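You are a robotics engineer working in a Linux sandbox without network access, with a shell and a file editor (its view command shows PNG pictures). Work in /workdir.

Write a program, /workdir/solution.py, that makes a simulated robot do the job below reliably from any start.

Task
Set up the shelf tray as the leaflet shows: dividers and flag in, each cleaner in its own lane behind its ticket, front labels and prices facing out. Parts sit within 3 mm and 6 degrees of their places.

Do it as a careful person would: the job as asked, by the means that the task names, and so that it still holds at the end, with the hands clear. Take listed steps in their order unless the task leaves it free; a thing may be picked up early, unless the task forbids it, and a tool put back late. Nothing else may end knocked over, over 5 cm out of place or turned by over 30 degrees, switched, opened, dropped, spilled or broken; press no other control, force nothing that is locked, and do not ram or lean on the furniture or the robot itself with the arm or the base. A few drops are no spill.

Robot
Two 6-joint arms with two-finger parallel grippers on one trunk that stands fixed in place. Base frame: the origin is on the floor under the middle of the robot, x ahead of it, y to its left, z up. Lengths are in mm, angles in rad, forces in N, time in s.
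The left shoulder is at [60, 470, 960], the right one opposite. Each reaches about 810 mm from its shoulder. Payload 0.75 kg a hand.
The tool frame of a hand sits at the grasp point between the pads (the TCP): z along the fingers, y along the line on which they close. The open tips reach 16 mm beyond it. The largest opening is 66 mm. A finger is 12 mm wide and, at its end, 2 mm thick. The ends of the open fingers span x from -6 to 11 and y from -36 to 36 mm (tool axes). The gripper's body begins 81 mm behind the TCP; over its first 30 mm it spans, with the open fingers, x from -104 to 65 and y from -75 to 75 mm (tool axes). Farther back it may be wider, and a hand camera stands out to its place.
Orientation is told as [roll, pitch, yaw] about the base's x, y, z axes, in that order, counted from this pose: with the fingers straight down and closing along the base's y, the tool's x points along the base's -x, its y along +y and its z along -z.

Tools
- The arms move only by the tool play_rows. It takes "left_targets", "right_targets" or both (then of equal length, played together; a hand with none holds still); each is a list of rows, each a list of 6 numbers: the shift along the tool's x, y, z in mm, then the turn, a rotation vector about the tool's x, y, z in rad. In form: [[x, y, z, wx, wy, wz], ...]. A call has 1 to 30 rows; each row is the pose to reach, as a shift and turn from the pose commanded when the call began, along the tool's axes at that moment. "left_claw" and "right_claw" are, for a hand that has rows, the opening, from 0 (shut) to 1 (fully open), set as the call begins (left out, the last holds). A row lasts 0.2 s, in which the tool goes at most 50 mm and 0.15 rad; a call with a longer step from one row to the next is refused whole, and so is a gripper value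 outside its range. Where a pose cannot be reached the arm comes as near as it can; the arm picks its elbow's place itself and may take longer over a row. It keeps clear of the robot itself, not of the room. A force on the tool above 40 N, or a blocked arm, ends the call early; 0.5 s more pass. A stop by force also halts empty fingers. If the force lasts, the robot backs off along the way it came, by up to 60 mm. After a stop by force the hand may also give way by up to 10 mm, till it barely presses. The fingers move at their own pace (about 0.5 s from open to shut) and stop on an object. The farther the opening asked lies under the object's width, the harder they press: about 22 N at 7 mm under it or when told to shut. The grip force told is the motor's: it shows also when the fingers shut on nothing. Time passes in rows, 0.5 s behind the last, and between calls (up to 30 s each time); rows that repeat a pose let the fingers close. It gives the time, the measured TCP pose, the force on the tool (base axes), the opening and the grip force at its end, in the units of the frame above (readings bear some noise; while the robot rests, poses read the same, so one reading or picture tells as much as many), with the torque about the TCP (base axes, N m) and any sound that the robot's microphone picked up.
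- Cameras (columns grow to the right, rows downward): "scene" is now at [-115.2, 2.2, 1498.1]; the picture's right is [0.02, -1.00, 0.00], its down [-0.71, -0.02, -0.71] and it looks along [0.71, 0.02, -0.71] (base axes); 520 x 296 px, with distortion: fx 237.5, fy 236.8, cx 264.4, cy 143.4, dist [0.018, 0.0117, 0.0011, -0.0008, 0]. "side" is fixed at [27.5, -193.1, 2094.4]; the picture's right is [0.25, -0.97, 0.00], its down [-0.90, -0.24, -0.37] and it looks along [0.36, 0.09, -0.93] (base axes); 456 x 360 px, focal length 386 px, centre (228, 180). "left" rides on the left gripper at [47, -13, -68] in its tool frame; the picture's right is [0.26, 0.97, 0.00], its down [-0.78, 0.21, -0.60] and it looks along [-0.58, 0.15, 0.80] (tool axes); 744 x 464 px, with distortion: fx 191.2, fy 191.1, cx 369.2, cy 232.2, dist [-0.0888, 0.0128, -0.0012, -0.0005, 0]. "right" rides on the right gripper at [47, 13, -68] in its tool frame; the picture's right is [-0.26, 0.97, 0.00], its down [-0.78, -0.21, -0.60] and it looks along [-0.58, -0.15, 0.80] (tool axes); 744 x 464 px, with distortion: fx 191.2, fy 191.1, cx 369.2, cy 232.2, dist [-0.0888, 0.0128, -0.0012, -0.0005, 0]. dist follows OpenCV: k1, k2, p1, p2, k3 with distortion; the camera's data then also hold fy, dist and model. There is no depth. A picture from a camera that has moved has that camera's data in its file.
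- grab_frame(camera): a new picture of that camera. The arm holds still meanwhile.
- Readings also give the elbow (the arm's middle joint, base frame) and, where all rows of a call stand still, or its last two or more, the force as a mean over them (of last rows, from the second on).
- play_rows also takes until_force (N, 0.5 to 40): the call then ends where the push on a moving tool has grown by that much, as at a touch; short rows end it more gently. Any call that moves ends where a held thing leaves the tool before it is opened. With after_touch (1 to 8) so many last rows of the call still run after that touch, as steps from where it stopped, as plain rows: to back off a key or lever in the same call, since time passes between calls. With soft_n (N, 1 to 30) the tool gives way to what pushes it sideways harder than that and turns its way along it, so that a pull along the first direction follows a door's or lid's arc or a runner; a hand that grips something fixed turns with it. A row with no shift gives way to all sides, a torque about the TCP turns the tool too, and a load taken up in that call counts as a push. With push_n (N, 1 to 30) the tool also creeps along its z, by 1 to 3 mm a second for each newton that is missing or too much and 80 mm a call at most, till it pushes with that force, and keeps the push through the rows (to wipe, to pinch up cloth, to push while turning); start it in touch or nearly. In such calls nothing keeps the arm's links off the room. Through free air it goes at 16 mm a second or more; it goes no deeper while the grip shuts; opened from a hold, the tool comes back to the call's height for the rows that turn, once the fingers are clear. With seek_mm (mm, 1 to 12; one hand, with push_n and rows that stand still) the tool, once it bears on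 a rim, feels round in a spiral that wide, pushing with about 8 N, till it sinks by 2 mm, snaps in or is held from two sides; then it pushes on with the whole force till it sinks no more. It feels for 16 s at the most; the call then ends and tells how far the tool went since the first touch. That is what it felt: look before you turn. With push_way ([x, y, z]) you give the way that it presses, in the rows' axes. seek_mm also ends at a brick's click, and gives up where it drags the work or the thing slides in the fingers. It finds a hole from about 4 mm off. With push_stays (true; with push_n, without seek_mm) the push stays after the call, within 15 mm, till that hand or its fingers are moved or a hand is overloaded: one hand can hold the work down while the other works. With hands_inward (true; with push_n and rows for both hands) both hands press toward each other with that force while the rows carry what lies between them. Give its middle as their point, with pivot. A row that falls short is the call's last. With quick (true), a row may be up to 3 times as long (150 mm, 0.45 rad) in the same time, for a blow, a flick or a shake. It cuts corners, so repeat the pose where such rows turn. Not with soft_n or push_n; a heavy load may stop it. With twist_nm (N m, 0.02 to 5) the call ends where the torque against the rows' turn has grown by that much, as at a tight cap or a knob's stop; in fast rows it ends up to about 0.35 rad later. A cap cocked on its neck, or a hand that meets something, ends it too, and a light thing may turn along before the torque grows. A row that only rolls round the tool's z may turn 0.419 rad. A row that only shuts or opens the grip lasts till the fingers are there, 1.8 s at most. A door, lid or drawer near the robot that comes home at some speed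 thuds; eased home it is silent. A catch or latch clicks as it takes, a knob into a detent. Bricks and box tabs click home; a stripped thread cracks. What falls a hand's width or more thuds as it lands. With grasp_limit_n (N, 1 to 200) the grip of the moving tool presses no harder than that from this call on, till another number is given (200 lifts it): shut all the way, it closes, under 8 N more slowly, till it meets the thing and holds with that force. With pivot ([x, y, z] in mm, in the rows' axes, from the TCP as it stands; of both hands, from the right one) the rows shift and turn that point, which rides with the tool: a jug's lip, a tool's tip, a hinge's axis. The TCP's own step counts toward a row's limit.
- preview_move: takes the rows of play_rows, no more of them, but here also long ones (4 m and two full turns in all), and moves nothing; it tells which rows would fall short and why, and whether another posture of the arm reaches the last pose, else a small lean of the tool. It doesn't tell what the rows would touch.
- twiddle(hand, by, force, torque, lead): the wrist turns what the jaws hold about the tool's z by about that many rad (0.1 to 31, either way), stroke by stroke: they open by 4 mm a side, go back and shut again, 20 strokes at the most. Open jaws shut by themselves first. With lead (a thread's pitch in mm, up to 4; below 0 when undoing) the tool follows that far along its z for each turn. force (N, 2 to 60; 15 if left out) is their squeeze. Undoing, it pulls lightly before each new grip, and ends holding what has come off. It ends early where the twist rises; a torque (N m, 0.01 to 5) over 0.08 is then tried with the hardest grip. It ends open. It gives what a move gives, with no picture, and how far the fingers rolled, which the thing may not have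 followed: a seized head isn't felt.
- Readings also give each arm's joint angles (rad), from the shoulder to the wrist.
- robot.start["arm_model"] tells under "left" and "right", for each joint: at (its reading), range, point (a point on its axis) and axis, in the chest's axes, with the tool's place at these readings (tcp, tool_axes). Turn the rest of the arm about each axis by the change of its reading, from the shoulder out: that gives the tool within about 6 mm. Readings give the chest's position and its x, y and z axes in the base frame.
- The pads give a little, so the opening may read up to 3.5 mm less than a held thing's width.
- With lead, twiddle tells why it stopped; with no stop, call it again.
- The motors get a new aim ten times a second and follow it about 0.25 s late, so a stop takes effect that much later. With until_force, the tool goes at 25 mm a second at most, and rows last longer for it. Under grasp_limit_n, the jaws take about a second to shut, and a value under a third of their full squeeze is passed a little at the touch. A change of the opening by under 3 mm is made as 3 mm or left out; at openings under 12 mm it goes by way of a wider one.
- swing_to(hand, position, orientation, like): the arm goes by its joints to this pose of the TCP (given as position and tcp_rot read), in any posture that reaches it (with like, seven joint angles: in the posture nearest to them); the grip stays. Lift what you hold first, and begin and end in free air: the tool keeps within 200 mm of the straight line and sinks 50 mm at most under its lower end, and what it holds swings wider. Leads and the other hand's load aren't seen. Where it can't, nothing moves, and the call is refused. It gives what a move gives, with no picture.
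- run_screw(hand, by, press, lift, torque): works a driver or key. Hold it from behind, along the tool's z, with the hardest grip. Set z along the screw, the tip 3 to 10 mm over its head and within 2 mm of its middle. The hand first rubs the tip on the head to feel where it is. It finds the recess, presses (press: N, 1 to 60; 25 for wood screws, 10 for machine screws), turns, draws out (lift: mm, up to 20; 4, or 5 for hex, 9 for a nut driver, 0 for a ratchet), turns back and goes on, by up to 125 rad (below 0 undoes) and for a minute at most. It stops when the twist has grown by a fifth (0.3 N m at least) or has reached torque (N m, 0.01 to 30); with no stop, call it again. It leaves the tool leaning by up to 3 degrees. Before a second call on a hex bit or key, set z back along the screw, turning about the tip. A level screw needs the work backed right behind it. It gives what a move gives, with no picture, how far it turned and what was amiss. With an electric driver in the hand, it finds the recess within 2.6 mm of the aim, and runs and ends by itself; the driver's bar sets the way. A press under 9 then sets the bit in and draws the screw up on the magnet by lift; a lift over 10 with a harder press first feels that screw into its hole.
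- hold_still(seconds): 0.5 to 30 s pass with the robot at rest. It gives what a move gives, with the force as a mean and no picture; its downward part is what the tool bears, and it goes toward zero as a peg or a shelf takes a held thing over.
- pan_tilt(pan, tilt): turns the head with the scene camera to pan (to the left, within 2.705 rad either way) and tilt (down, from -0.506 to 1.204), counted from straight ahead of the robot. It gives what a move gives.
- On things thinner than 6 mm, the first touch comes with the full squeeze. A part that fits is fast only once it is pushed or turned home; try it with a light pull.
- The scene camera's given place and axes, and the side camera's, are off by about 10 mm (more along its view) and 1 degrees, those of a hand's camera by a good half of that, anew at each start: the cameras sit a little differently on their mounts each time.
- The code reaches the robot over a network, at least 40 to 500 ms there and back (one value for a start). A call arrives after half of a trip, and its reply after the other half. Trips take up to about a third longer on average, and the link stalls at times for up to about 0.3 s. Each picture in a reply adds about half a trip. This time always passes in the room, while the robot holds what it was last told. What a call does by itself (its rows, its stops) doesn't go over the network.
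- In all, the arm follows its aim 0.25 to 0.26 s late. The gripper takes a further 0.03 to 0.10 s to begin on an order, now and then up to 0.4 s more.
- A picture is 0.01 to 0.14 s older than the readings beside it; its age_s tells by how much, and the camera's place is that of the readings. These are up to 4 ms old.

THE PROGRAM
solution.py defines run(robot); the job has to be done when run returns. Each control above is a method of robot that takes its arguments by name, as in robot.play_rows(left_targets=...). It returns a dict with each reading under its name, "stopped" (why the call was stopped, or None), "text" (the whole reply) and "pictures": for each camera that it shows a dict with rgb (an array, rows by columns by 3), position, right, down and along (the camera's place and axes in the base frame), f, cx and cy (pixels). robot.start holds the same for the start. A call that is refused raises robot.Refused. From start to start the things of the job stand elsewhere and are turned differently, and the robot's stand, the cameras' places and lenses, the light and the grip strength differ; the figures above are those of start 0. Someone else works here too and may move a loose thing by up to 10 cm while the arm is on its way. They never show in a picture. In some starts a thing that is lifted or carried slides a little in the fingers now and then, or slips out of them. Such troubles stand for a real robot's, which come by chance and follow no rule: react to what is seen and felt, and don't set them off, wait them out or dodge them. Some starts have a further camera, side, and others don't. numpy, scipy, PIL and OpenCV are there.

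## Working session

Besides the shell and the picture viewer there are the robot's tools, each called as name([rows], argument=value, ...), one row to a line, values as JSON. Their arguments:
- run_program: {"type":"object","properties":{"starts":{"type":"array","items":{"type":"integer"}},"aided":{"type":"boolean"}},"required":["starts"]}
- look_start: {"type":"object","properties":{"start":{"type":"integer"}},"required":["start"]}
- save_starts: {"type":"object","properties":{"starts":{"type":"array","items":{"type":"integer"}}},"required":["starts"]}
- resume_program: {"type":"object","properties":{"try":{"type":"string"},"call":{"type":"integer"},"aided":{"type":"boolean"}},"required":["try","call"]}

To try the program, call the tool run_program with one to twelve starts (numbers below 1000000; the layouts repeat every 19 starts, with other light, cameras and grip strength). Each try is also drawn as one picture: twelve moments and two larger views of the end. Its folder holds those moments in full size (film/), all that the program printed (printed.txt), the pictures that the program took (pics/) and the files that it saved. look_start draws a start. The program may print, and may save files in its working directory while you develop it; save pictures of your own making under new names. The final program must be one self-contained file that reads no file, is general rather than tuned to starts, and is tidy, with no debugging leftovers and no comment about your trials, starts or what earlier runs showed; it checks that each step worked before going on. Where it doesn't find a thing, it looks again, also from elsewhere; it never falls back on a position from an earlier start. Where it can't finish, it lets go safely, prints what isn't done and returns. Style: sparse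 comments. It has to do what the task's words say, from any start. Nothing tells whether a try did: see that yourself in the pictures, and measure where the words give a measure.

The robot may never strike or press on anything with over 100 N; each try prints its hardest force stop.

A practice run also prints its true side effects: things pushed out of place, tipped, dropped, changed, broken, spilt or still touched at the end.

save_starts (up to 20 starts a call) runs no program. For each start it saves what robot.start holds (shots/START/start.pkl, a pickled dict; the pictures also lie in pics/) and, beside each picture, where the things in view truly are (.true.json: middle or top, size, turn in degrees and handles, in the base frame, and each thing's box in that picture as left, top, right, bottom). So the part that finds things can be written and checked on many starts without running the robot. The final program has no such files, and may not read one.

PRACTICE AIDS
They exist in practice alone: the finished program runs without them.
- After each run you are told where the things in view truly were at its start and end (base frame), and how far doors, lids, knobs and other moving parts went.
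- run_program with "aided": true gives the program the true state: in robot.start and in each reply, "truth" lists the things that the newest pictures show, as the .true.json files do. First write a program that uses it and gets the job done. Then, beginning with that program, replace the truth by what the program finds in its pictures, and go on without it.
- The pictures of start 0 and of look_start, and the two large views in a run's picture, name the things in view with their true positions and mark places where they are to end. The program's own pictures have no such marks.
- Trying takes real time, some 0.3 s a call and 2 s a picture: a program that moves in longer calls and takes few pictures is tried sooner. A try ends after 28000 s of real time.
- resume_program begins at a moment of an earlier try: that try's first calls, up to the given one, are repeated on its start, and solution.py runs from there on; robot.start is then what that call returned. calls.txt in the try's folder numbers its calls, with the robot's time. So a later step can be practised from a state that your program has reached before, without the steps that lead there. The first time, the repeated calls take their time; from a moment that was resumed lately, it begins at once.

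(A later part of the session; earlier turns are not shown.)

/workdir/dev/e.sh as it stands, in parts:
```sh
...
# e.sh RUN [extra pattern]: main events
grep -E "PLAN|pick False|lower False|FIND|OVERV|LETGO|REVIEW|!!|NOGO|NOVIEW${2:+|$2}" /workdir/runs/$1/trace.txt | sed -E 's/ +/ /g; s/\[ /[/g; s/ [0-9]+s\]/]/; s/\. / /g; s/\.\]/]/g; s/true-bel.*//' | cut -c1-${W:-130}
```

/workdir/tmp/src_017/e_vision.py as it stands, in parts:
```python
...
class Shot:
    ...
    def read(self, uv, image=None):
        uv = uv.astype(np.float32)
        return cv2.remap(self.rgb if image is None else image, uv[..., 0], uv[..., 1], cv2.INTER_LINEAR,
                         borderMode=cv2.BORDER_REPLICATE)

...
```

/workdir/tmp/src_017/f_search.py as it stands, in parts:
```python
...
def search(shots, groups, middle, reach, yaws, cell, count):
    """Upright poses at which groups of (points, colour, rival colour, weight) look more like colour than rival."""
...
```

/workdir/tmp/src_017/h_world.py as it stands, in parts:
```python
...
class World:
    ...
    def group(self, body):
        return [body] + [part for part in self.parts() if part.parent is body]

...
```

```bash
cd /workdir; python3 dev/score.py 018; for s in 133 134 135 136 137 138 139 140 141 142 143 144; do echo == $s; grep -E "DROP|FOUND|SKIP|SLIPPED" runs/018_start$s/trace.txt | sed -E 's/ +/ /g' | cut -c1-150; done
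```

```text
018_start133 [1066 p344 2049s] END cpu 345 {'hops': 34, 'lowerF': 1, 'find': 10, 'fitF': 2, 'jump': 8, 'odd': 2, 'over': 1}
    
018_start134 [943 p316 2145s] END cpu 314 {'hops': 29, 'lowerF': 1, 'find': 5, 'fitF': 5, 'jump': 5, 'over': 1}
    bathF(-2,-2,0;-3)!!
018_start135 [928 p304 1845s] END cpu 301 {'hops': 31, 'find': 10, 'fitF': 4, 'short': 2, 'jump': 8, 'odd': 2, 'over': 1}
    
018_start136 [875 p286 1786s] END cpu 288 {'hops': 26, 'find': 5, 'fitF': 5, 'jump': 8, 'over': 1}
    
018_start137 [969 p325 1926s] END cpu 333 {'hops': 31, 'inspF': 1, 'find': 6, 'fitF': 4, 'jump': 9, 'over': 1}
    
018_start138 [1128 p351 2700s] END cpu 395 {'hops': 32, 'lowerF': 6, 'find': 7, 'fitF': 19, 'short': 3, 'jump': 25, 'odd': 2, 'over': 1}
    bathB(-18,-56,-11;2)!! flooB(17,1,0;1)!! toilF(-19,-453,-47;-10)!! bleaF(-1,-0,79;2)!!
018_start139 [836 p277 1790s] END cpu 281 {'hops': 26, 'find': 6, 'noview': 1, 'fitF': 3, 'short': 1, 'jump': 7, 'over': 1}
    
018_start140 [798 p261 1522s] END cpu 281 {'hops': 23, 'lowerF': 2, 'find': 4, 'fitF': 6, 'jump': 13, 'over': 1}
    
018_start141 [708 p244 1912s] END cpu 451 {'hops': 28, 'pickF': 11, 'inspF': 3, 'find': 18, 'fitF': 59, 'jump': 7, 'odd': 1, 'over': 8}
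    bleaF(2,-326,-8;75)!! toilB(11,-585,-53;-116)!! toilB(30,-366,-30;170)!! bleaF(5,-168,-58;-48)!! bathB(37,-405,-61;50)!!
018_start142 [905 p296 2068s] END cpu 318 {'hops': 27, 'find': 8, 'fitF': 29, 'jump': 3, 'over': 10}
    
018_start143 [831 p275 1544s] END cpu 279 {'hops': 27, 'pickF': 2, 'lowerF': 1, 'find': 8, 'fitF': 5, 'jump': 8, 'over': 1}
    
018_start144 [757 p251 1564s] END cpu 276 {'hops': 23, 'find': 4, 'fitF': 5, 'jump': 8, 'over': 1}
    
== 133
[140 p49 276s] DROP divider holder [ -49.8 -119.1 60.6] [-0.1 0.2 -0.2]
[142 p49 279s] SLIPPED divider [490.9 295.6 937.4]
[150 p52 294s] FOUND divider bel [491. 295.7 917. ] 0 true ([491.0, 298.0, 917.0], 0, -91.0)
[261 p92 483s] DROP green ticket tray [-80.5 -44.5 51.5] [-0.2 -0.3 0. ]
[263 p92 487s] SLIPPED green ticket [414.7 -51.9 928.3]
[271 p95 503s] FOUND green ticket bel [414.7 -47.3 920. ] 11 true ([416.0, -45.0, 919.0], 12, -87.0)
[451 p159 831s] DROP toilet cleaner carton [ -38.3 -133.4 62.7] [ 0.1 -0.6 -24.1]
[453 p159 834s] SLIPPED toilet cleaner [ 493.2 -537.7 938.7]
[457 p160 841s] FOUND toilet cleaner bel [ 491.4 -536.9 958.6] 0 true ([492.0, -535.0, 959.0], 0, -106.0)
[537 p184 1005s] DROP bathroom cleaner carton [-41.6 126.7 71.3] [-0.6 0.1 6.8]
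[539 p184 1007s] SLIPPED bathroom cleaner [ 453.1 -281.3 948.7]
[543 p185 1014s] FOUND bathroom cleaner bel [ 451.5 -281.1 969. ] 0 true ([452.0, -279.0, 969.0], 0, -75.0)
[709 p233 1325s] DROP bleach carton [-45.3 -57.1 56.6] [-0.2 -0.4 71.4]
[711 p233 1327s] SLIPPED bleach [ 475.7 -463.1 933.9]
[715 p234 1335s] FOUND bleach bel [ 473.9 -464. 955.4] 0 true ([475.0, -462.0, 956.0], 0, -12.0)
[837 p276 1571s] FOUND bathroom cleaner bel [ 557.7 -424.8 968.5] 0 true ([558.0, -422.0, 969.0], 0, -2.0)
[850 p278 1599s] SLIPPED bathroom cleaner [ 559.6 -423.9 925.4]
[855 p279 1611s] FOUND bathroom cleaner bel [ 558.6 -423.6 968.5] 0 true ([559.0, -421.0, 970.0], 0, -8.0)
[872 p283 1642s] DROP bathroom cleaner carton [ 44.9 -28.6 55.4] [-0.1 -0.3 73.7]
[874 p283 1644s] SLIPPED bathroom cleaner [ 561.4 -424.3 932.9]
[879 p284 1656s] FOUND bathroom cleaner bel [ 559.1 -421.9 968.5] 0 true ([560.0, -419.0, 970.0], 0, -8.0)
[918 p296 1727s] SLIPPED bathroom cleaner [ 472. -350. 927.6]
[922 p297 1734s] FOUND bathroom cleaner bel [ 469.5 -351.6 968.7] 0 true ([470.0, -350.0, 970.0], 0, -51.0)
[1025 p330 1936s] FOUND bleach bel [ 547.2 -354.3 954.9] 0 true ([548.0, -352.0, 956.0], 0, -122.0)
== 134
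[509 p181 1108s] DROP bathroom cleaner carton [-43.3 131.6 72.3] [ 0.6 -0.4 6.6]
[511 p181 1111s] SLIPPED bathroom cleaner [ 495.6 -213.9 951. ]
[515 p182 1119s] FOUND bathroom cleaner bel [ 494.1 -214. 969. ] 0 true ([493.0, -214.0, 969.0], 0, -96.0)
[625 p216 1371s] DROP bleach carton [-45.3 -58.4 61.2] [-0.6 0. 69.6]
[627 p216 1374s] SLIPPED bleach [ 457. -400.3 938.7]
[631 p217 1382s] FOUND bleach bel [ 457. -400.6 955.1] 0 true ([455.0, -400.0, 956.0], 0, -32.0)
[790 p271 1760s] DROP bathroom cleaner carton [-36.9 57.4 66.1] [ 0. -0.6 60.2]
[792 p271 1763s] SLIPPED bathroom cleaner [ 487.1 -286. 944.8]
[796 p272 1772s] FOUND bathroom cleaner bel [ 484.5 -288.8 968.5] 0 true ([484.0, -288.0, 970.0], 0, -41.0)
[849 p286 1898s] DROP floor cleaner carton [ 42. -118.6 51.4] [-0.4 0.4 7.4]
[851 p286 1901s] SLIPPED floor cleaner [ 532.6 -474.2 930.9]
[855 p287 1909s] FOUND floor cleaner bel [ 532.5 -475.6 971.5] 0 true ([524.0, 11.0, 981.0], 0, -90.0)
[886 p298 1980s] FOUND bleach bel [ 561.9 -319.1 954.6] 0 true ([561.0, -319.0, 956.0], 0, -141.0)
== 135
[37 p13 99s] DROP divider holder [ -50.9 -197.7 59.7] [ 0.2 0.2 -0.2]
[39 p13 103s] SLIPPED divider [433.4 366.6 936.7]
[47 p16 120s] FOUND divider bel [433.8 367.2 916.1] 0 true ([436.0, 370.0, 917.0], 0, -90.0)
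[422 p150 788s] DROP toilet cleaner tray [ -12.6 -127.3 89.1] [ 0.4 0.6 -89.9]
[424 p150 793s] SLIPPED toilet cleaner [436.1 11.2 967.3]
[428 p151 800s] FOUND toilet cleaner bel [435.6 11.1 966.9] 0 true ([439.0, 14.0, 967.0], 0, -179.0)
[560 p195 1058s] DROP bleach carton [-42.8 -55.3 66.9] [-0.5 -0.4 70.8]
[562 p195 1061s] SLIPPED bleach [ 422.7 -303.2 946.4]
[566 p196 1068s] FOUND bleach bel [ 421.7 -304.1 955.5] 0 true ([425.0, -300.0, 956.0], 0, -21.0)
[605 p208 1145s] SLIPPED bleach [ 432.6 -137.9 931.2]
[609 p209 1152s] FOUND bleach bel [ 432.5 -140.7 955.7] 0 true ([435.0, -136.0, 956.0], 0, -56.0)
[652 p223 1241s] DROP toilet cleaner carton [ 45.2 127.6 63.7] [ 0. -0.7 172.5]
[654 p223 1244s] SLIPPED toilet cleaner [ 513.6 -119.3 936.9]
[658 p224 1250s] FOUND toilet cleaner bel [ 511.9 -121.8 958.4] 1 true ([513.0, -118.0, 959.0], 0, 81.0)
[727 p246 1388s] FOUND bathroom cleaner bel [ 507.4 -280. 968.8] 0 true ([510.0, -275.0, 969.0], 0, -10.0)
[741 p250 1416s] DROP bathroom cleaner carton [ 41.8 -30.4 67.3] [-0. 0. 79.6]
[743 p250 1418s] SLIPPED bathroom cleaner [ 507.8 -279.6 945.1]
[747 p251 1425s] FOUND bathroom cleaner bel [ 505.8 -278.2 968.8] 0 true ([508.0, -273.0, 970.0], 0, -10.0)
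[850 p282 1674s] FOUND bleach bel [ 508.7 -208.6 955.4] 0 true ([511.0, -204.0, 956.0], 0, -130.0)
[866 p286 1702s] DROP bleach carton [44.4 43.6 74.6] [ 0.8 -0.2 -41.8]
[868 p286 1704s] SLIPPED bleach [ 511.7 -205.4 954.3]
[872 p287 1711s] FOUND bleach bel [ 510.6 -205. 955.5] 0 true ([512.0, -200.0, 956.0], 0, -131.0)
[883 p289 1729s] SLIPPED bleach [ 515.4 -202.5 915.2]
[887 p290 1735s] FOUND bleach bel [ 510.7 -205. 955.6] 0 true ([513.0, -200.0, 956.0], 0, -130.0)
== 136
[523 p179 1024s] DROP bathroom cleaner tray [ -15. -128.9 87.5] [ 1.4 -0.3 89.1]
[525 p179 1029s] SLIPPED bathroom cleaner [ 448.2 -148.3 967.8]
[529 p180 1038s] FOUND bathroom cleaner bel [ 448.1 -151.8 977.6] 0 true ([449.0, -151.0, 978.0], 0, -5.0)
[625 p211 1232s] FOUND toilet cleaner bel [ 494.9 -306.7 958.7] 1 true ([494.0, -306.0, 959.0], 0, 81.0)
[769 p255 1546s] DROP floor cleaner carton [ 37.8 -124.7 54. ] [-0.6 0.5 7.9]
[771 p255 1549s] SLIPPED floor cleaner [ 480.6 -560.4 937.1]
[775 p256 1556s] FOUND floor cleaner bel [ 479.3 -560.1 973.6] 0 true ([492.0, -68.0, 981.0], 0, -94.0)
[811 p267 1632s] FOUND bleach bel [ 490.1 -393.4 956.2] 0 true ([492.0, -391.0, 956.0], 0, -131.0)
[826 p271 1656s] DROP bleach carton [43.7 42.6 59.3] [ 0.3 -0.7 -40. ]
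[828 p271 1658s] SLIPPED bleach [ 493. -391.3 939.2]
[832 p272 1665s] FOUND bleach bel [ 491.3 -391.3 956.3] 0 true ([493.0, -389.0, 956.0], 0, -131.0)
== 137
[444 p159 850s] DROP toilet cleaner carton [ -44.1 -136.3 59.5] [ -0.7 -0.3 -24. ]
[446 p159 852s] SLIPPED toilet cleaner [ 464.5 -473. 937.8]
[450 p160 860s] FOUND toilet cleaner bel [ 465.4 -471.4 958.9] 0 true ([461.0, -471.0, 959.0], 0, -121.0)
[524 p184 1012s] DROP bathroom cleaner carton [-42.7 130.5 58.6] [ 0.1 -0.4 6.3]
[526 p184 1015s] SLIPPED bathroom cleaner [ 498.3 -206.5 938.5]
[530 p185 1021s] FOUND bathroom cleaner bel [ 497. -207.4 969.1] 0 true ([492.0, -207.0, 969.0], 0, -90.0)
[751 p259 1460s] DROP toilet cleaner tray [-31.7 -46. 88.1] [-0.2 0.1 0.2]
[753 p259 1467s] SLIPPED toilet cleaner [484. -10.2 966.4]
[757 p260 1474s] FOUND toilet cleaner bel [482.6 -9.4 967.2] 0 true ([479.0, -9.0, 967.0], 0, -83.0)
[866 p294 1697s] DROP floor cleaner carton [ 39.2 -118.2 66.4] [-0.4 0.3 7.8]
[868 p294 1700s] SLIPPED floor cleaner [ 550.6 -464.2 948.5]
[872 p295 1706s] FOUND floor cleaner bel [ 549.4 -465.4 972.3] 0 true ([536.0, 1.0, 981.0], 0, -82.0)
[909 p306 1784s] FOUND bleach bel [ 570.4 -307.6 955.1] 0 true ([567.0, -307.0, 956.0], 0, -137.0)
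[924 p310 1809s] DROP bleach carton [42.9 41.4 58.2] [ 0.3 -0.6 -41.7]
[926 p310 1812s] SLIPPED bleach [ 572.8 -306.5 935.9]
[930 p311 1818s] FOUND bleach bel [ 571.7 -306.7 955.1] 0 true ([567.0, -306.0, 956.0], 0, -137.0)
== 138
[365 p133 804s] DROP toilet cleaner carton [ -50.3 -133. 55.6] [ -0.5 0.5 -24.7]
[367 p133 808s] SLIPPED toilet cleaner [ 393. -478.8 932.2]
[371 p134 816s] FOUND toilet cleaner bel [ 392.8 -478.6 958.9] 0 true ([399.0, -477.0, 959.0], 0, -116.0)
[472 p166 1040s] SLIPPED bathroom cleaner [402.6 -7.4 951.7]
[476 p167 1049s] FOUND bathroom cleaner bel [401.2 -6.9 977.4] 0 true ([406.0, -5.0, 978.0], 0, -91.0)
[489 p171 1075s] DROP bathroom cleaner tray [-30.1 -40.7 89.1] [ 0.2 -0.2 -4.3]
[491 p171 1081s] SLIPPED bathroom cleaner [401.9 -4.7 975.2]
[507 p178 1131s] FOUND bathroom cleaner bel [401.8 -4.8 977.5] 0 true ([407.0, 23.0, 967.0], 46, -93.0)
[507 p178 1131s] SKIP the bathroom cleaner is not to be seen
[629 p212 1432s] DROP toilet cleaner carton [-40.8 55.3 61.2] [ 0.6 -0.1 29.9]
[631 p212 1435s] SLIPPED toilet cleaner [ 409.3 -288.9 940. ]
[649 p219 1493s] FOUND toilet cleaner bel [ 409.1 -288.1 958.9] 0 true ([394.0, -296.0, 920.0], 71, -98.0)
[649 p219 1493s] SKIP the toilet cleaner is not to be seen
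[663 p223 1530s] DROP bathroom cleaner carton [ 39.6 -28.4 51.1] [ 0.4 0.7 78.2]
[665 p223 1534s] SLIPPED bathroom cleaner [ 486.5 -376.6 928.7]
[670 p224 1547s] FOUND bathroom cleaner bel [ 486.3 -375.4 969.2] 0 true ([491.0, -373.0, 970.0], 0, -11.0)
[1074 p334 2572s] SLIPPED floor cleaner [394.3 -9.3 970. ]
[1078 p335 2579s] FOUND floor cleaner bel [391.8 -9.2 980.9] 0 true ([477.0, -4.0, 981.0], 0, -87.0)
[1113 p347 2663s] FOUND bleach bel [ 491.7 -307. 955.7] 0 true ([498.0, -305.0, 956.0], 0, -131.0)
== 139
[69 p25 170s] DROP divider holder [ -50.5 -157.2 59.4] [ 0.4 0.5 -0.1]
[71 p25 174s] SLIPPED divider [374.6 365.1 936.4]
[79 p28 191s] FOUND divider bel [374.1 364.7 916.8] 0 true ([373.0, 363.0, 917.0], 0, -88.0)
[486 p170 975s] DROP bathroom cleaner tray [ -31.7 -130.7 88.7] [ -0.4 -0. -59.2]
[488 p170 980s] SLIPPED bathroom cleaner [355.8 -38.6 965.7]
[492 p171 987s] FOUND bathroom cleaner bel [357.2 -37.3 977.4] 0 true ([353.0, -38.0, 978.0], 0, -159.0)
[651 p222 1342s] FOUND bathroom cleaner bel [ 455.8 -318.2 969.1] 0 true ([454.0, -319.0, 969.0], 0, -9.0)
[730 p246 1546s] DROP floor cleaner carton [ 39.9 -118.7 64.2] [-0.6 1.3 7.9]
[732 p246 1549s] SLIPPED floor cleaner [ 455.7 -407.4 943.9]
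[736 p247 1556s] FOUND floor cleaner bel [ 455.8 -408.2 972.9] 0 true ([424.0, 38.0, 981.0], 0, -99.0)
[773 p258 1634s] FOUND bleach bel [ 454.4 -247.8 955.7] 0 true ([452.0, -248.0, 956.0], 0, -129.0)
[787 p262 1660s] DROP bleach carton [44.5 39.7 71.9] [ 0.1 -0.2 -41.7]
[789 p262 1663s] SLIPPED bleach [ 456.5 -248.2 949.3]
[793 p263 1670s] FOUND bleach bel [ 455.5 -248.4 955.8] 0 true ([452.0, -250.0, 956.0], 0, -129.0)
== 140
[432 p147 800s] DROP bathroom cleaner carton [-42.3 130.3 74.2] [-0.1 -0.4 5.8]
[434 p147 802s] SLIPPED bathroom cleaner [ 337.8 -262.4 951. ]
[438 p148 809s] FOUND bathroom cleaner bel [ 336.8 -262.7 969.5] 0 true ([340.0, -263.0, 969.0], 0, -93.0)
[647 p216 1203s] DROP bathroom cleaner carton [-38.5 111.4 53.9] [-0.3 -0.2 60.5]
[649 p216 1205s] SLIPPED bathroom cleaner [ 336.5 -281.7 931.3]
[653 p217 1212s] FOUND bathroom cleaner bel [ 337.9 -282.9 969.6] 0 true ([341.0, -283.0, 970.0], 0, -39.0)
[712 p235 1328s] DROP floor cleaner carton [ 37.7 -116.4 47.3] [0.1 0.9 7.8]
[714 p235 1330s] SLIPPED floor cleaner [ 377.2 -519.9 925.1]
[718 p236 1336s] FOUND floor cleaner bel [ 376.8 -519.8 973.2] 0 true ([375.0, -66.0, 981.0], 0, -92.0)
[751 p247 1403s] FOUND bleach bel [ 408. -365.4 956. ] 0 true ([411.0, -364.0, 956.0], 0, -139.0)
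== 141
[242 p85 548s] DROP yellow ticket holder [-104. 10.7 48.3] [ 0. -0.2 -0.6]
[244 p85 553s] SLIPPED yellow ticket [322.6 540.5 925.3]
[252 p88 578s] FOUND yellow ticket bel [320.6 541.6 910.2] 0 true ([322.0, 542.0, 909.0], 1, -92.0)
[399 p140 890s] DROP toilet cleaner carton [ -46.1 -136.4 55.3] [ -0.1 -0.6 -24.8]
[401 p140 893s] SLIPPED toilet cleaner [ 384.5 -434.4 933.3]
[405 p141 901s] FOUND toilet cleaner bel [ 382.2 -433.2 958.8] 0 true ([374.0, -434.0, 959.0], 0, -109.0)
[422 p145 937s] SLIPPED toilet cleaner [ 384.1 -436.5 987. ]
[443 p153 1009s] FOUND toilet cleaner bel [ 384.4 -434.7 959.1] 0 true ([430.0, -360.0, 914.0], 88, 154.0)
[443 p153 1009s] SKIP the toilet cleaner is not to be seen
[488 p165 1123s] FOUND floor cleaner bel [ 370.9 -261.9 972.7] 0 true ([363.0, -263.0, 973.0], 0, -90.0)
[493 p167 1137s] FOUND floor cleaner bel [ 370.6 -261.9 972.7] 0 true ([363.0, -263.0, 973.0], 0, -90.0)
[508 p171 1174s] DROP floor cleaner carton [-44.2 33.7 52.8] [-1. 0.4 -4.7]
[510 p171 1177s] SLIPPED floor cleaner [ 370.3 -263.1 933. ]
[520 p174 1212s] FOUND floor cleaner bel [ 369.5 -265.3 973. ] 0 true ([363.0, -266.0, 973.0], 0, -91.0)
[571 p191 1381s] FOUND bleach bel [ 378. -351.6 955.9] 0 true ([370.0, -352.0, 956.0], 0, -14.0)
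[571 p191 1381s] SKIP the carton is not to be seen
[589 p198 1477s] FOUND toilet cleaner bel [ 448.1 -165. 959. ] 0 true ([445.0, -141.0, 937.0], 69, 81.0)
[589 p198 1477s] SKIP the carton is not to be seen
[603 p204 1553s] FOUND bathroom cleaner bel [ 461.2 -320.2 969.2] 0 true ([454.0, -258.0, 917.0], 76, -39.0)
[603 p204 1553s] SKIP the carton is not to be seen
[608 p206 1580s] FOUND floor cleaner bel [ 471.9 -407.5 972.8] 0 true ([414.0, 59.0, 981.0], 0, -89.0)
[613 p208 1593s] FOUND floor cleaner bel [ 472.1 -407.4 972.8] 0 true ([414.0, 59.0, 981.0], 0, -89.0)
[618 p210 1607s] FOUND floor cleaner bel [ 472.1 -407.5 972.9] 0 true ([414.0, 59.0, 981.0], 0, -89.0)
[622 p212 1617s] FOUND floor cleaner bel [ 472.1 -407.5 972.9] 0 true ([414.0, 59.0, 981.0], 0, -89.0)
[627 p214 1630s] FOUND floor cleaner bel [ 472.3 -407.4 972.9] 0 true ([414.0, 59.0, 981.0], 0, -89.0)
[631 p216 1641s] FOUND floor cleaner bel [ 472.3 -407.4 972.9] 0 true ([414.0, 59.0, 981.0], 0, -89.0)
[635 p218 1651s] FOUND floor cleaner bel [ 472.4 -407.4 972.9] 0 true ([414.0, 59.0, 981.0], 0, -89.0)
[682 p234 1790s] FOUND bleach bel [ 455. -249.3 956. ] 0 true ([370.0, -194.0, 906.0], 90, -137.0)
[682 p234 1790s] SKIP the carton is not to be seen
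[706 p244 1898s] FOUND toilet cleaner bel [ 384. -435. 959.] 0 true ([430.0, -360.0, 914.0], 88, 155.0)
== 142
[36 p13 110s] DROP divider holder [ -50.3 -198.2 59.5] [-0.2 -0.4 -0.4]
[38 p13 115s] SLIPPED divider [369.8 325.5 936.5]
[46 p16 132s] FOUND divider bel [368.6 325.5 917.4] 0 true ([374.0, 325.0, 917.0], 0, -89.0)
[394 p138 843s] DROP toilet cleaner tray [-11.3 -43.6 90.2] [ -0. -0. -30.6]
[396 p138 849s] SLIPPED toilet cleaner [393.8 10.7 965. ]
[401 p139 863s] FOUND toilet cleaner bel [393.2 11.8 966.9] 0 true ([399.0, 10.0, 967.0], 0, -128.0)
[446 p153 966s] DROP bathroom cleaner carton [-48.2 134. 58.1] [0.6 0.2 5.7]
[448 p153 969s] SLIPPED bathroom cleaner [ 354.6 -200.9 935. ]
[452 p154 980s] FOUND bathroom cleaner bel [ 354.9 -201.2 969.2] 0 true ([359.0, -201.0, 969.0], 0, -89.0)
[558 p188 1211s] DROP bleach carton [-45.1 -56.2 62.2] [-0.2 -0.2 71.1]
[560 p188 1214s] SLIPPED bleach [ 342.7 -391. 939. ]
[564 p189 1223s] FOUND bleach bel [ 342.9 -390.8 955.4] 0 true ([346.0, -390.0, 956.0], 0, -25.0)
[732 p243 1620s] DROP bathroom cleaner carton [-32.7 112.1 61.6] [-0.3 -0. 61.2]
[734 p243 1623s] SLIPPED bathroom cleaner [ 368.7 -222.7 938. ]
[738 p244 1632s] FOUND bathroom cleaner bel [ 368. -223.6 968.8] 0 true ([372.0, -224.0, 970.0], 0, -34.0)
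[787 p258 1738s] DROP floor cleaner carton [ 40. -120.2 57.6] [-0.7 0.9 7.8]
[789 p258 1741s] SLIPPED floor cleaner [ 424.7 -462.8 936.3]
[818 p268 1823s] FOUND floor cleaner bel [ 421.2 -463.2 972.9] 0 true ([435.0, 5.0, 981.0], 0, -96.0)
[818 p268 1823s] SKIP the floor cleaner is not to be seen
[820 p269 1830s] FOUND bleach bel [ 435.2 -302.5 955.8] 0 true ([439.0, -303.0, 956.0], 0, -135.0)
[903 p296 2061s] FOUND floor cleaner bel [ 421.1 -467.7 972.9] 0 true ([435.0, 5.0, 981.0], 0, -96.0)
== 143
[36 p13 95s] DROP divider holder [ -51.7 -199.2 59.4] [ 0.2 0.6 -0.4]
[38 p13 99s] SLIPPED divider [344.4 265.1 936.2]
[46 p16 114s] FOUND divider bel [345.2 265.6 918.1] 4 true ([350.0, 270.0, 926.0], 8, -88.0)
[50 p18 123s] FOUND divider bel [342.7 266.3 923.3] 8 true ([350.0, 270.0, 926.0], 8, -88.0)
[514 p178 921s] DROP bleach carton [-46.4 -54.2 59.5] [-0. -0.2 70.4]
[516 p178 924s] SLIPPED bleach [ 336. -405.7 936. ]
[520 p179 932s] FOUND bleach bel [ 335.8 -405.8 955.3] 0 true ([337.0, -403.0, 956.0], 0, -23.0)
[572 p195 1034s] FOUND toilet cleaner bel [ 433.4 -230.6 958.4] 0 true ([433.0, -227.0, 959.0], 0, 80.0)
[585 p199 1055s] DROP toilet cleaner carton [ 38.6 125.2 69.7] [ -0.7 -0.5 173.5]
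[587 p199 1057s] SLIPPED toilet cleaner [ 428.6 -229.1 945.9]
[591 p200 1064s] FOUND toilet cleaner bel [ 428.6 -231.1 958.4] 0 true ([428.0, -227.0, 959.0], 0, 80.0)
[695 p234 1255s] DROP bathroom cleaner carton [-32.8 107.1 64.2] [-0.3 0.1 60.6]
[697 p234 1258s] SLIPPED bathroom cleaner [ 356.8 -243.6 942.5]
[701 p235 1265s] FOUND bathroom cleaner bel [ 355.9 -245.3 968.8] 0 true ([356.0, -242.0, 970.0], 0, -32.0)
[744 p249 1347s] DROP floor cleaner carton [ 39.1 -121.2 50.9] [0. 0.5 6.9]
[746 p249 1349s] SLIPPED floor cleaner [ 419.4 -475.8 928.1]
[750 p250 1355s] FOUND floor cleaner bel [ 418.8 -476.9 972. ] 0 true ([379.0, -26.0, 981.0], 0, -98.0)
[786 p261 1428s] FOUND bleach bel [ 429.7 -315.4 955. ] 0 true ([429.0, -311.0, 956.0], 0, -132.0)
== 144
[73 p25 172s] DROP divider tray [ 1.2 6.7 64.1] [-0. 0.1 0.1]
[75 p25 176s] SLIPPED divider [401.6 3. 941.2]
[83 p28 196s] FOUND divider bel [400.3 3.5 921. ] 0 true ([396.0, 4.0, 921.0], 0, -92.0)
[506 p170 1003s] DROP bleach carton [-46.8 -54. 65.9] [ 0.1 -0. 70.3]
[508 p170 1006s] SLIPPED bleach [ 357.4 -478.4 942.9]
[512 p171 1014s] FOUND bleach bel [ 356.5 -478.5 955.6] 0 true ([351.0, -477.0, 956.0], 0, -25.0)
[680 p225 1369s] DROP floor cleaner carton [ 41.4 -118.2 54.3] [0.1 0.3 8.1]
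[682 p225 1371s] SLIPPED floor cleaner [ 441.7 -547.6 934.7]
[686 p226 1378s] FOUND floor cleaner bel [ 440.4 -549.1 972.3] 0 true ([418.0, -49.0, 981.0], 0, -92.0)
[717 p237 1444s] FOUND bleach bel [ 452.2 -391.3 955.2] 0 true ([447.0, -390.0, 956.0], 0, -134.0)
```

```bash
cd /workdir && cat dev/t.sh; W=220 dev/t.sh 018_start141 385 445 | head -90
```

```text
#!/bin/bash
# t.sh RUN FROM TO [grep -v pattern]
awk -v a=$2 -v b=$3 '{n=substr($1,2)+0} n>=a&&n<=b' /workdir/runs/$1/trace.txt | grep -Ev "${4:-XXXX}" | sed -E 's/ +/ /g; s/\[ /[/g; s/ [0-9]+s\]/]/; s/\. / /g; s/\.\]/]/g' | cut -c1-${W:-170}
[385 p136] fit tray R134=0.77 L135=0.85 [0.4 0.2 -0.5 0.1 -0 -0.1] 
[385 p136] fit flag R134=0.88 L135=0.76 [-0.2 0 -0 0.2 0.4 0.2] 
[385 p136] RELEASED flag [-0.2 0 -0 0.2 0.4 0.2] true-bel [-4.4 -1.4 -0.2 -0.4] | tray true-bel [-4.2 -1.3 0.1 -0.2]
[385 p136] PLAN toilet cleaner right [390 -417 1025] az70 t48u > [363 73 1033] az91 t48u stand tray [-31 -43.7] true-bel [-7.3 0.2 0.1 0.5] | tray true-bel [-4.2 -1.3 0.1 -0.2]
[386 p136] go left [276 127 1054] az-30 t50u ok [-1.1 0.2 -1 -0.1 -0.2 -0.2] bow 1
[387 p136] go right [389 -417 1073] az70 t48u ok [-0.5 -0.6 -1.6 -0 -0.1 0.2] bow 1
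[388 p137] fit carton R136=0.79 [-0.2 0.6 -0.1 -0 0.1 0.2] 
[388 p137] fit toilet cleaner R136=0.75 [0.1 0.2 0.1 -0 -0 -0.1] lead 45
[389 p137] glide r [389.8 -416.7 1061.2] miss [0.3 -0.2 0.9] [-0.1 -0.2 -0.1] F [2.2 -1.2 3.5] 
[390 p137] glide r [389.8 -416.8 1039.6] miss [0.1 0.1 -0.2] [-0.4 -0.2 -0.2] F [0.3 -0.7 3.2] 
[391 p137] glide r [389.8 -416.8 1029 ] miss [0.1 -0.2 1 ] [0.1 0.1 0.1] F [1.2 -1.7 2.8] 
[392 p138] fit carton R137=0.74 [-0.3 -0.2 -0.1 0 0.1 0.1] 
[392 p138] fit toilet cleaner R137=0.7 [0.1 -0.1 0 -0 -0 0.1] lead 45
[393 p138] glide r [389.8 -416.8 1025.2] miss [-0.3 0.2 0.4] [0.2 0.2 -0.1] F [1 -0.9 4 ] 
[394 p138] grip right 0 -> 22.4
[395 p138] glide r [390.1 -416.4 1033.6] miss [0.2 -0.3 -1.3] [0.1 0.1 0 ] F [1.7 0 -7.4] T
[396 p138] glide r [390.1 -416.4 1073.6] miss [-0.4 -0.7 -2.4] [-0 0 -0.1] F [1.7 -0.4 -5.1] T
[398 p140] fit carton L138=0.76 R139=0.83 [-0.5 0.3 -0.6 0 0.1 -0 ] 
[398 p140] fit toilet cleaner L138=0.86 R139=0.56 [0.5 0.7 -0.4 0.2 -0.2 -0.1] lead 45
[398 p140] inspect True vs place [-100.5 -533.7 38.4 -0.1 -0.4 -20.8] sd [0.7 1.1 0.4 0.6 0.3 0.6] gap 22.4 true-bel [-8.1 -0.3 0.6 0.6] | tray true-bel [-4.2 -1.3 0.1 -0.2]
[399 p140] glide r [385.4 -420.2 1078.4] miss [0.5 -1.1 -1.3] [0.1 0.1 -0.1] F [0.7 1.1 -6.4] T
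[399 p140] DROP toilet cleaner carton [-46.1 -136.4 55.3] [-0.1 -0.6 -24.8]
[400 p140] grip right 35.8 -> 35.2
[401 p140] SLIPPED toilet cleaner [384.5 -434.4 933.3]
[402 p140] grip right 52 -> 52.0
[403 p140] glide r [386.1 -421.4 1127.6] miss [-0.4 0.1 -1.5] [-0.1 -0.1 -0 ] F [0.8 0.6 -4.2] T
[403 p140] FIND toilet cleaner
[404 p140] go right [331 -481 1072] az30 t35u ok [-0.2 0.4 0.3 0.2 -0.1 -0.1] bow 1
[405 p141] fit carton R140=0.68 [-0.9 0.2 0.5 0.1 0 -0.1] 
[405 p141] fit toilet cleaner R140=0.71 [-2.2 -0.5 0.1 -0 -0 0.3] lead 45
[405 p141] FOUND toilet cleaner bel [382.2 -433.2 958.8] 0 true ([374.0, -434.0, 959.0], 0, -109.0)
[405 p141] PLAN toilet cleaner right [385 -422 1025] az56 t48u > [362 73 1033] az76 t48u stand tray [-31 -43.7] true-bel [-7.8 0.1 0.2 0.3] | tray true-bel [-4.2 -1.3 0.1 -0.2]
[406 p141] go left [217 114 1081] az-15 t50u ok [0 0.5 -0.3 0.1 0 0.2] bow 1
[407 p141] go right [385 -422 1073] az56 t48u ok [0.2 0.9 0.1 -0.3 -0 -0.2] bow 1
[408 p142] fit carton R141=0.81 [0.4 0.3 0 -0 0 -0.1] 
[408 p142] fit toilet cleaner R141=0.82 [0.1 0.2 0 -0 -0 0.2] lead 45
[409 p142] glide r [384.9 -421.3 1061.1] miss [0.4 -0.1 0.3] [-0.1 0 0 ] F [1.1 -0.9 3.1] 
[410 p142] glide r [385 -421.3 1039.5] miss [0.3 1 0.9] [-0 -0.2 0 ] F [0 -0.3 3.2] 
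[411 p142] glide r [385 -421.3 1028.9] miss [1.3 0.2 -0.3] [-0.1 -0.1 0 ] F [1.7 -0.4 3.4] 
[412 p143] fit carton R142=0.72 [0.4 0.2 0.1 0 -0 -0 ] 
[412 p143] fit toilet cleaner R142=0.74 [-0.1 -0.1 0 -0 0 0 ] lead 45
[413 p143] glide r [385 -421.3 1025.1] miss [1.1 -0.4 1 ] [0.2 0 0.2] F [3 -2.1 1.9] 
[414 p143] glide r [385 -421.3 1025.1] miss [0.6 -0.4 0.9] [0.3 0 0.2] F [6.3 -2.3 0.2] 
[415 p143] glide r [385 -421.3 1025.1] miss [-0.5 -0.2 -0.5] [-0 -0.1 0 ] F [0.1 -0.3 3.4] 
[416 p143] grip right 0 -> 23.2
[417 p143] glide r [384.5 -421.4 1032.4] miss [-0.7 -0.2 -1.1] [0.3 0.2 -0.1] F [0.1 0.2 -7.4] T
[418 p143] glide r [384.5 -421.4 1072.4] miss [-0.2 -0.6 -1.1] [0.5 0.1 -0.2] F [1.2 -0.5 -7.1] T
[420 p145] fit carton L143=0.83 R144=0.81 [-0.3 0 -0.1 0.1 0 0.1] 
[420 p145] fit toilet cleaner L143=0.83 R144=0.67 [0.2 -0.7 -0.2 -0.2 -0.1 -0.5] lead 45
[420 p145] inspect True vs place [-105 -540.1 39.8 -0.7 -0.4 -21.1] sd [0.5 0.8 0.4 0.4 0.2 0.4] gap 23.2 true-bel [-6.8 0.3 0.2 0.9] | tray true-bel [-4.2 -1.4 0.1 -0.2]
[420 p145] pick True gap 23.2
[421 p145] !! {'stopped': 'stopped in row 5 (right hand): the held thing left the tool; the commanded pose is now the measured one'}
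[422 p145] SLIPPED toilet cleaner [384.1 -436.5 987 ]
[423 p145] grip right 52 -> 52.0
[424 p145] glide r [384.7 -422.3 1179.7] miss [0.1 -0.6 -2.6] [-0.2 0.2 0.1] F [-2.8 0.7 -5.4] T
[424 p145] FIND toilet cleaner
[425 p145] go right [320 -467 1072] az15 t35u ok [0.3 0.2 0.2 -0.3 0 -0.4] bow 1
[426 p146] fit carton R145=0.51 [-1.3 -0.2 0.4 0.1 -0 -0 ] 
[426 p146] fit toilet cleaner R145=0.04 FAIL lead 45
[427 p146] go right [277 -478 1226] az15 t20u ok [-0.6 1.6 0.2 -0.1 0.2 -0.4] bow 1
[428 p147] fit carton R146=0.52 [-0.8 0.2 0.2 0 0.1 -0 ] 
[428 p147] fit toilet cleaner R146=0.05 FAIL lead 45
[428 p147] hunt toilet cleaner False [383.8 -436.5 879.8] -20 lean 0 true-bel [46.4 76.5 -4.8 -95.9]
[429 p147] go right [277 -347 1069] az-45 t50u ok [0.9 0.3 -0.5 -0.3 0 -0.1] bow 1
[430 p148] fit carton R147=0.36 FAIL 
[430 p148] fit toilet cleaner R147=0.05 FAIL lead 45
[431 p148] go left [225 520 1210] az10 t25u ok [-2 1.7 1.1 0 -0 0.3] bow 1
[432 p148] go right [225 -520 1210] az-10 t25u ok [0.1 0.4 2.4 0.2 0.2 0 ] bow 1
[432 p148] OVERVIEW ['carton']
[434 p149] fit tray S148=0.83 [0.1 0.6 -0.2 0 -0.1 0 ] 
[434 p149] fit holder S148=0.39 FAIL 
[434 p149] hunt carton True [416.3 -294.6 876 ] 5 lean 0 
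[435 p149] go right [244 -597 1114] az45 t50u ok [-1 -0 0.4 0.1 -0 -0 ] bow 1
[436 p150] fit carton R149=0.57 [0.2 1.9 0.3 0.1 -0 -0.1] 
[436 p150] fit toilet cleaner R149=0.06 FAIL lead 45
[437 p150] go right [395 -454 1168] az75 t5u ok [0.3 0.5 0.7 -0.2 -0 -0.2] bow 1
[438 p151] fit carton R150=0.46 [-0.5 -0.5 0.5 -0.1 0.2 -0.1] 
[438 p151] fit toilet cleaner R150=0.09 FAIL lead 45
[438 p151] hunt toilet cleaner False [384.1 -436.3 880.1] -20 lean 0 true-bel [45.9 76.2 -5.1 -96 ]
[439 p151] go right [350 -621 1099] az75 t50u ok [0.7 0.9 -0.6 0.1 0.2 0.1] bow 1
[440 p152] fit carton R151=0.52 [1.2 0.7 0.4 0.1 0 -0.1] 
[440 p152] fit toilet cleaner R151=0.13 FAIL lead 45
[440 p152] hunt toilet cleaner False [384.2 -436.1 880.1] -20 lean 0 true-bel [45.7 76 -5.1 -96 ]
[442 p152] go right [243 -368 1157] az-30 t35u ok [-0 0.5 0.8 -0.2 -0 -0.1] bow 1
[443 p153] fit carton R152=0.44 [-0 2.1 0.6 0.1 -0.1 -0 ] 
[443 p153] fit toilet cleaner R152=0.03 FAIL lead 45
[443 p153] hunt toilet cleaner False [384.1 -435.7 880.1] -20 lean 0 true-bel [45.9 75.6 -5.1 -96 ]
[443 p153] FOUND toilet cleaner bel [384.4 -434.7 959.1] 0 true ([430.0, -360.0, 914.0], 88, 154.0)
[443 p153] SKIP the toilet cleaner is not to be seen
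[443 p153] PLAN bathroom cleaner left [358 -164 1050] az-48 t60u > [411 153 1058] az-59 t60u goal true-bel [-5.5 -1 0.2 -1.1] | tray true-bel [-4.4 -2.1 0.1 -0.2]
```

```bash
cd /workdir && W=220 dev/t.sh 018_start142 775 822 | head -120
```

```text
[775 p255] fit carton R254=0.82 [1.1 -1 -0.4 -0.3 0 -0.1] 
[775 p255] fit floor cleaner R254=0.81 [0.1 0 0.1 -0 0 0 ] lead 45
[776 p255] glide r [424.6 -458.9 1097.6] miss [0.5 0.4 -0.4] [-0.1 -0 -0 ] F [0.9 -0.9 2.7] 
[777 p255] glide r [424.5 -458.8 1076 ] miss [0.7 -0.6 0.1] [0.2 -0.2 0.2] F [0.1 -0.5 2.8] 
[778 p255] glide r [424.5 -458.8 1065.4] miss [0.5 -0.2 0.6] [0.1 -0.1 -0 ] F [-0.2 -0.7 3.3] 
[779 p256] fit carton R255=0.73 [0.3 -0.2 -0.2 -0 -0 -0.1] 
[779 p256] fit floor cleaner R255=0.76 [-0.3 0.1 -0 0 0 0.3] lead 45
[780 p256] glide r [424.4 -458.9 1061.6] miss [-0.6 0.8 -0.2] [-0 -0.2 -0 ] F [0.5 0 2.4] 
[781 p256] glide r [424.4 -458.9 1061.6] miss [-0.3 0 0.2] [0 0.1 0.2] F [-3.8 1 -2.9] 
[782 p256] grip right 0 -> 22.4
[783 p256] glide r [424.6 -459.1 1070.5] miss [-1.2 -0.3 -2.3] [-0.1 0.4 -0 ] F [2.5 -0.4 -9.9] T
[784 p256] glide r [424.6 -459.1 1110.5] miss [-0.8 -0.4 -2.9] [0.1 0.8 -0.2] F [2.8 -0.9 -7.8] T
[786 p258] fit carton L256=0.66 R257=0.77 [0.3 -0.4 -0.5 -0.1 -0 -0.1] 
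[786 p258] fit floor cleaner L256=0.77 R257=0.73 [0.4 0.3 -0.2 0.1 -0.1 -0.3] lead 45
[786 p258] inspect True vs place [108 -553.1 37.1 -0.4 0.7 9.6] sd [0.7 0.7 0.5 0.2 0.3 0.4] gap 22.4 true-bel [9.1 466.6 -35.9 -9.1] | tray true-bel [5.6 -1 0.1 -0.4]
[787 p258] glide r [424 -457 1117] miss [-1.3 -1.5 -0.7] [-0.1 0.5 -0.1] F [1.2 0.2 -7.9] T
[787 p258] DROP floor cleaner carton [40 -120.2 57.6] [-0.7 0.9 7.8]
[788 p258] grip right 34.6 -> 34.4
[789 p258] SLIPPED floor cleaner [424.7 -462.8 936.3]
[790 p258] grip right 52 -> 52.0
[791 p258] glide r [422 -459 1168.5] miss [-0.1 -1.6 -0.9] [0.3 -0.1 0.3] F [-3.5 1 -3.8] T
[791 p258] FIND floor cleaner
[792 p258] go right [361 -492 1083] az15 t35u ok [0.3 0.7 1.2 -0.1 0.1 -0.3] bow 1
[793 p259] fit carton R258=0.4 FAIL 
[793 p259] fit floor cleaner R258=0.04 FAIL lead 45
[794 p259] go left [225 520 1210] az10 t25u ok [-0.8 -0.5 1.4 0.5 0.1 0.3] bow 1
[795 p259] go right [225 -520 1210] az-10 t25u ok [0.5 -1.5 -1 0.1 0.1 0.2] bow 1
[795 p259] OVERVIEW ['carton']
[797 p260] fit tray S259=0.75 [0.5 0.9 -0.2 0 -0.1 -0 ] 
[797 p260] fit holder S259=0.64 [0.4 -0.8 -0.6 -0.1 0 -0 ] 
[797 p260] hunt carton True [388.6 -338.7 876 ] -5 lean 0 
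[798 p260] go right [306 -474 1238] az0 t20u ok [1.2 -0.9 -0.8 0.3 0.1 0.3] bow 1
[799 p261] fit carton R260=0.44 [1.7 -3.5 -1.8 -0.5 0.1 -0.2] 
[799 p261] fit floor cleaner R260=0.11 FAIL lead 45
[800 p261] go right [298 -356 1044] az-45 t65u ok [0.1 1.1 -0.2 -0.1 -0 0.2] bow 1
[801 p262] fit carton R261=0.36 FAIL 
[801 p262] fit floor cleaner R261=0.1 FAIL lead 45
[802 p262] go left [225 520 1210] az10 t25u ok [0 0.3 0.5 0.3 0.1 -0.1] bow 1
[803 p262] go right [225 -520 1210] az-10 t25u ok [-0.2 -0.7 0.8 0.1 0.2 -0.1] bow 1
[803 p262] OVERVIEW ['carton']
[805 p263] fit tray S262=0.75 [0.3 0.5 -0.1 0 -0 -0 ] 
[805 p263] fit holder S262=0.6 JUMP S262=0.72 [-0.8 -1.5 -0 -0 0 1.1] 
[805 p263] hunt carton True [389.2 -339.1 876 ] -5 lean 0 
[806 p263] go right [221 -529 1127] az15 t50u ok [-0.2 -0.7 -0.4 -0.1 -0 -0 ] bow 1
[807 p264] fit carton R263=0.46 [-0.7 -3.9 -2 -0.5 0.1 -0.5] 
[807 p264] fit floor cleaner R263=0.03 FAIL lead 45
[808 p264] go right [343 -622 1194] az60 t35u ok [-0 -0.4 0.3 0.3 0.2 -0 ] bow 1
[809 p265] fit carton R264=0.47 [0.1 -2.4 -1.3 -0.2 0.1 0.1] 
[809 p265] fit floor cleaner R264=0.01 FAIL lead 45
[809 p265] hunt floor cleaner False [420.7 -464.3 880 ] 3 lean 0 true-bel [14.3 469.3 8 -9.2]
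[810 p265] go right [222 -681 1080] az45 t65u ok [0.2 -1.4 -0.9 0.3 0.2 0.3] bow 1
[811 p266] fit carton R265=0.44 [0.5 -2.3 -2.9 -0.3 0.1 -0.1] 
[811 p266] fit floor cleaner R265=0.04 FAIL lead 45
[811 p266] hunt floor cleaner False [420.8 -464.6 879.9] 3 lean 0 true-bel [14.2 469.5 8.1 -9.2]
[813 p266] go right [332 -336 1170] az-60 t35u ok [0.7 -2.2 -1.3 0.2 0.2 -0.2] bow 1
[814 p267] fit carton R266=0.37 FAIL 
[814 p267] fit floor cleaner R266=0.1 FAIL lead 45
[815 p267] go left [225 520 1210] az10 t25u ok [-0.6 -0.1 -0.2 0.1 -0.3 0 ] bow 1
[816 p267] go right [225 -520 1210] az-10 t25u ok [0 0.2 0.2 0.2 0 0.1] bow 1
[816 p267] OVERVIEW ['carton']
[818 p268] fit tray S267=0.75 [0.2 0.4 0 0 -0 0 ] 
[818 p268] fit holder S267=0.73 [-0.6 -0.1 -0 0 0 0.3] 
[818 p268] hunt carton True [388.9 -339.3 876 ] -5 lean 0 
[818 p268] FOUND floor cleaner bel [421.2 -463.2 972.9] 0 true ([435.0, 5.0, 981.0], 0, -96.0)
[818 p268] SKIP the floor cleaner is not to be seen
[818 p268] FIND bleach
[819 p268] go right [373 -335 1077] az15 t35u ok [-0.1 -1.1 -0.3 -0.1 0.1 0.2] bow 1
[820 p269] fit carton R268=0.49 [0.7 -0.8 -0.2 -0.3 -0 -0.1] 
[820 p269] fit bleach R268=0.89 [0.3 -0 0.1 0.1 -0 -122.9] lead 16
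[820 p269] FOUND bleach bel [435.2 -302.5 955.8] 0 true ([439.0, -303.0, 956.0], 0, -135.0)
[820 p269] PLAN bleach right [436 -303 1035] az-17 t20u > [365 -72 1043] az24 t20u goal true-bel [3.8 -0.5 0.1 2 ] | tray true-bel [5.4 -0.9 -0 -0.4]
[821 p269] go left [219 -23 1075] az-15 t50u ok [0.6 -1.4 -1.5 0 -0.1 0 ] bow 1
[822 p269] go right [436 -303 1083] az-17 t20u ok [-0.3 -0.5 0 0.2 -0 -0.1] bow 1
```

```bash
cd /workdir && cat > tmp/tosc.py <<'EOF'
import sys,glob,re
for d in sorted(glob.glob(f'/workdir/runs/{sys.argv[1]}*')):
    m=re.search(r'TRUTH (.*)',open(d+'/trace.txt').read())
    if not m: continue
    T=eval(m.group(1))
    if len(T)!=16: print(d,len(T),file=sys.stderr); continue
    print(d.split('start')[-1]+':',' '.join(f"{t['centre'][0]} {t['centre'][1]} {t['yaw']}" for t in T))
EOF
python3 tmp/tosc.py 018 | grep -v "^138\|^141" | python3 dev/sc.py; grep -n "TRUTH" dev/trace.py; grep -A18 "REVIEW \[" runs/018_start134/trace.txt | sed -E 's/ +/ /g' | cut -c1-150 | tail -20
```

```text
133 worst 1.7 mm 1.8 deg 
134 worst 2.7 mm 3.4 deg bathF(-2.2,-1.5;-3)
135 worst 1.8 mm 1.9 deg flooB(1.6,0.8;2)
136 worst 1.5 mm 1.1 deg 
137 worst 2.0 mm 1.0 deg flag(1.6,-1.2;0)
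139 worst 1.3 mm 1.4 deg 
140 worst 1.1 mm 1.4 deg 
142 worst 1.2 mm 1.2 deg 
143 worst 1.6 mm 2.0 deg 
144 worst 1.1 mm 1.7 deg 
d1(0.1,-0.1;-0.0) d2(0.2,-0.0;0.1) d3(-0.0,0.4;-0.0) teal(-0.2,0.0;-0.0) yell(0.2,0.0;-0.0) purp(-0.1,0.0;-0.0) gree(0.0,-0.1;-0.0) flag(-0.4,-0.2;-0.2) bathB(0.1,0.2;-0.2) flooB(0.4,0.1;0.7) bleaB(-0.1,0.2;-1.1) toilB(0.4,0.1;0.4) toilF(-0.0,0.2;0.4) bleaF(0.1,0.2;0.2) bathF(-0.2,-0.5;-0.3)
121:        if _S.truth: say('TRUTH', _S.truth)
[941 p316 2124s] REVIEW [] 
 end divider [ 0.2 0.2 0. -0.1 0.2 -0. ] true-bel [ 1.4 -0.8 0. -0.7]
 end divider [ 0.1 -0. 0. -0.2 0.1 0.2] true-bel [ 1.1 -0.8 -0. 0. ]
 end divider [ 0.3 -0. 0. -0. 0.2 0.1] true-bel [ 2.5 -0.7 -0.1 0.2]
 end green ticket [ 0.2 0. 0. -0. 0.2 -0.2] true-bel [ 1.2 0.1 -0.1 -0.6]
 end purple ticket [ 0. -0.1 0. 0.2 0.1 0. ] true-bel [ 1.1 -1. -0.2 -0.8]
 end yellow ticket [ 0.2 0.3 0. -0.1 0.2 -0.1] true-bel [ 1.4 0.6 -0.3 -0.6]
 end teal ticket [ 0.1 0.2 0. -0.1 0.1 0.2] true-bel [ 2.3 -0.4 -0.4 -0.9]
 end flag [-0.1 0.1 0.1 0.1 0.1 0. ] true-bel [ 1. -1. 0.1 -0.8]
 end toilet cleaner [ 0.6 1. -0. -0.1 -0. 0.7] true-bel [ 1.7 -0.1 -0.1 0.6]
 end bathroom cleaner [-1.1 0.4 -0.1 -0. -0. 0.2] true-bel [ 0.8 -0.1 0.1 0. ]
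 end floor cleaner [-0.6 0.2 -0.1 0.1 -0.1 0.3] true-bel [ 0.8 -1.1 0.2 -0.1]
 end bleach [ 0.6 0. -0.1 0.1 -0.1 -1.2] true-bel [ 0.6 -0.3 0.3 -1.6]
 end toilet cleaner [-1.6 0.6 0.2 -0. 0.6 1.7] true-bel [ 2. 0.1 -0.4 -1.4]
 end bathroom cleaner [-1.8 -1. -0.1 0. -0.1 -2. ] true-bel [ 0.7 -0.8 -0.1 -1.8]
 end floor cleaner [ 0.3 -0. -0.1 0.1 0. 0.3] true-bel [56.8 -1. -0. -0. ]
 end bleach [ 0.4 -0. -0.1 -0. -0. -0.4] true-bel [ 0.2 -0.6 0.2 -0.4] | tray true-bel [ 1.4 -0.6 -0. -0.8]
[942 p316 2143s] go left [ 225. 520. 1210.] az10 t25u ok [ 0.2 0.4 0. -0.1 -0.1 -0. ] bow 1
[943 p316 2145s] go right [ 225. -520. 1210.] az-10 t25u ok [ 0.2 -0.5 -0.4 -0.2 0.1 0.1] bow 1
```

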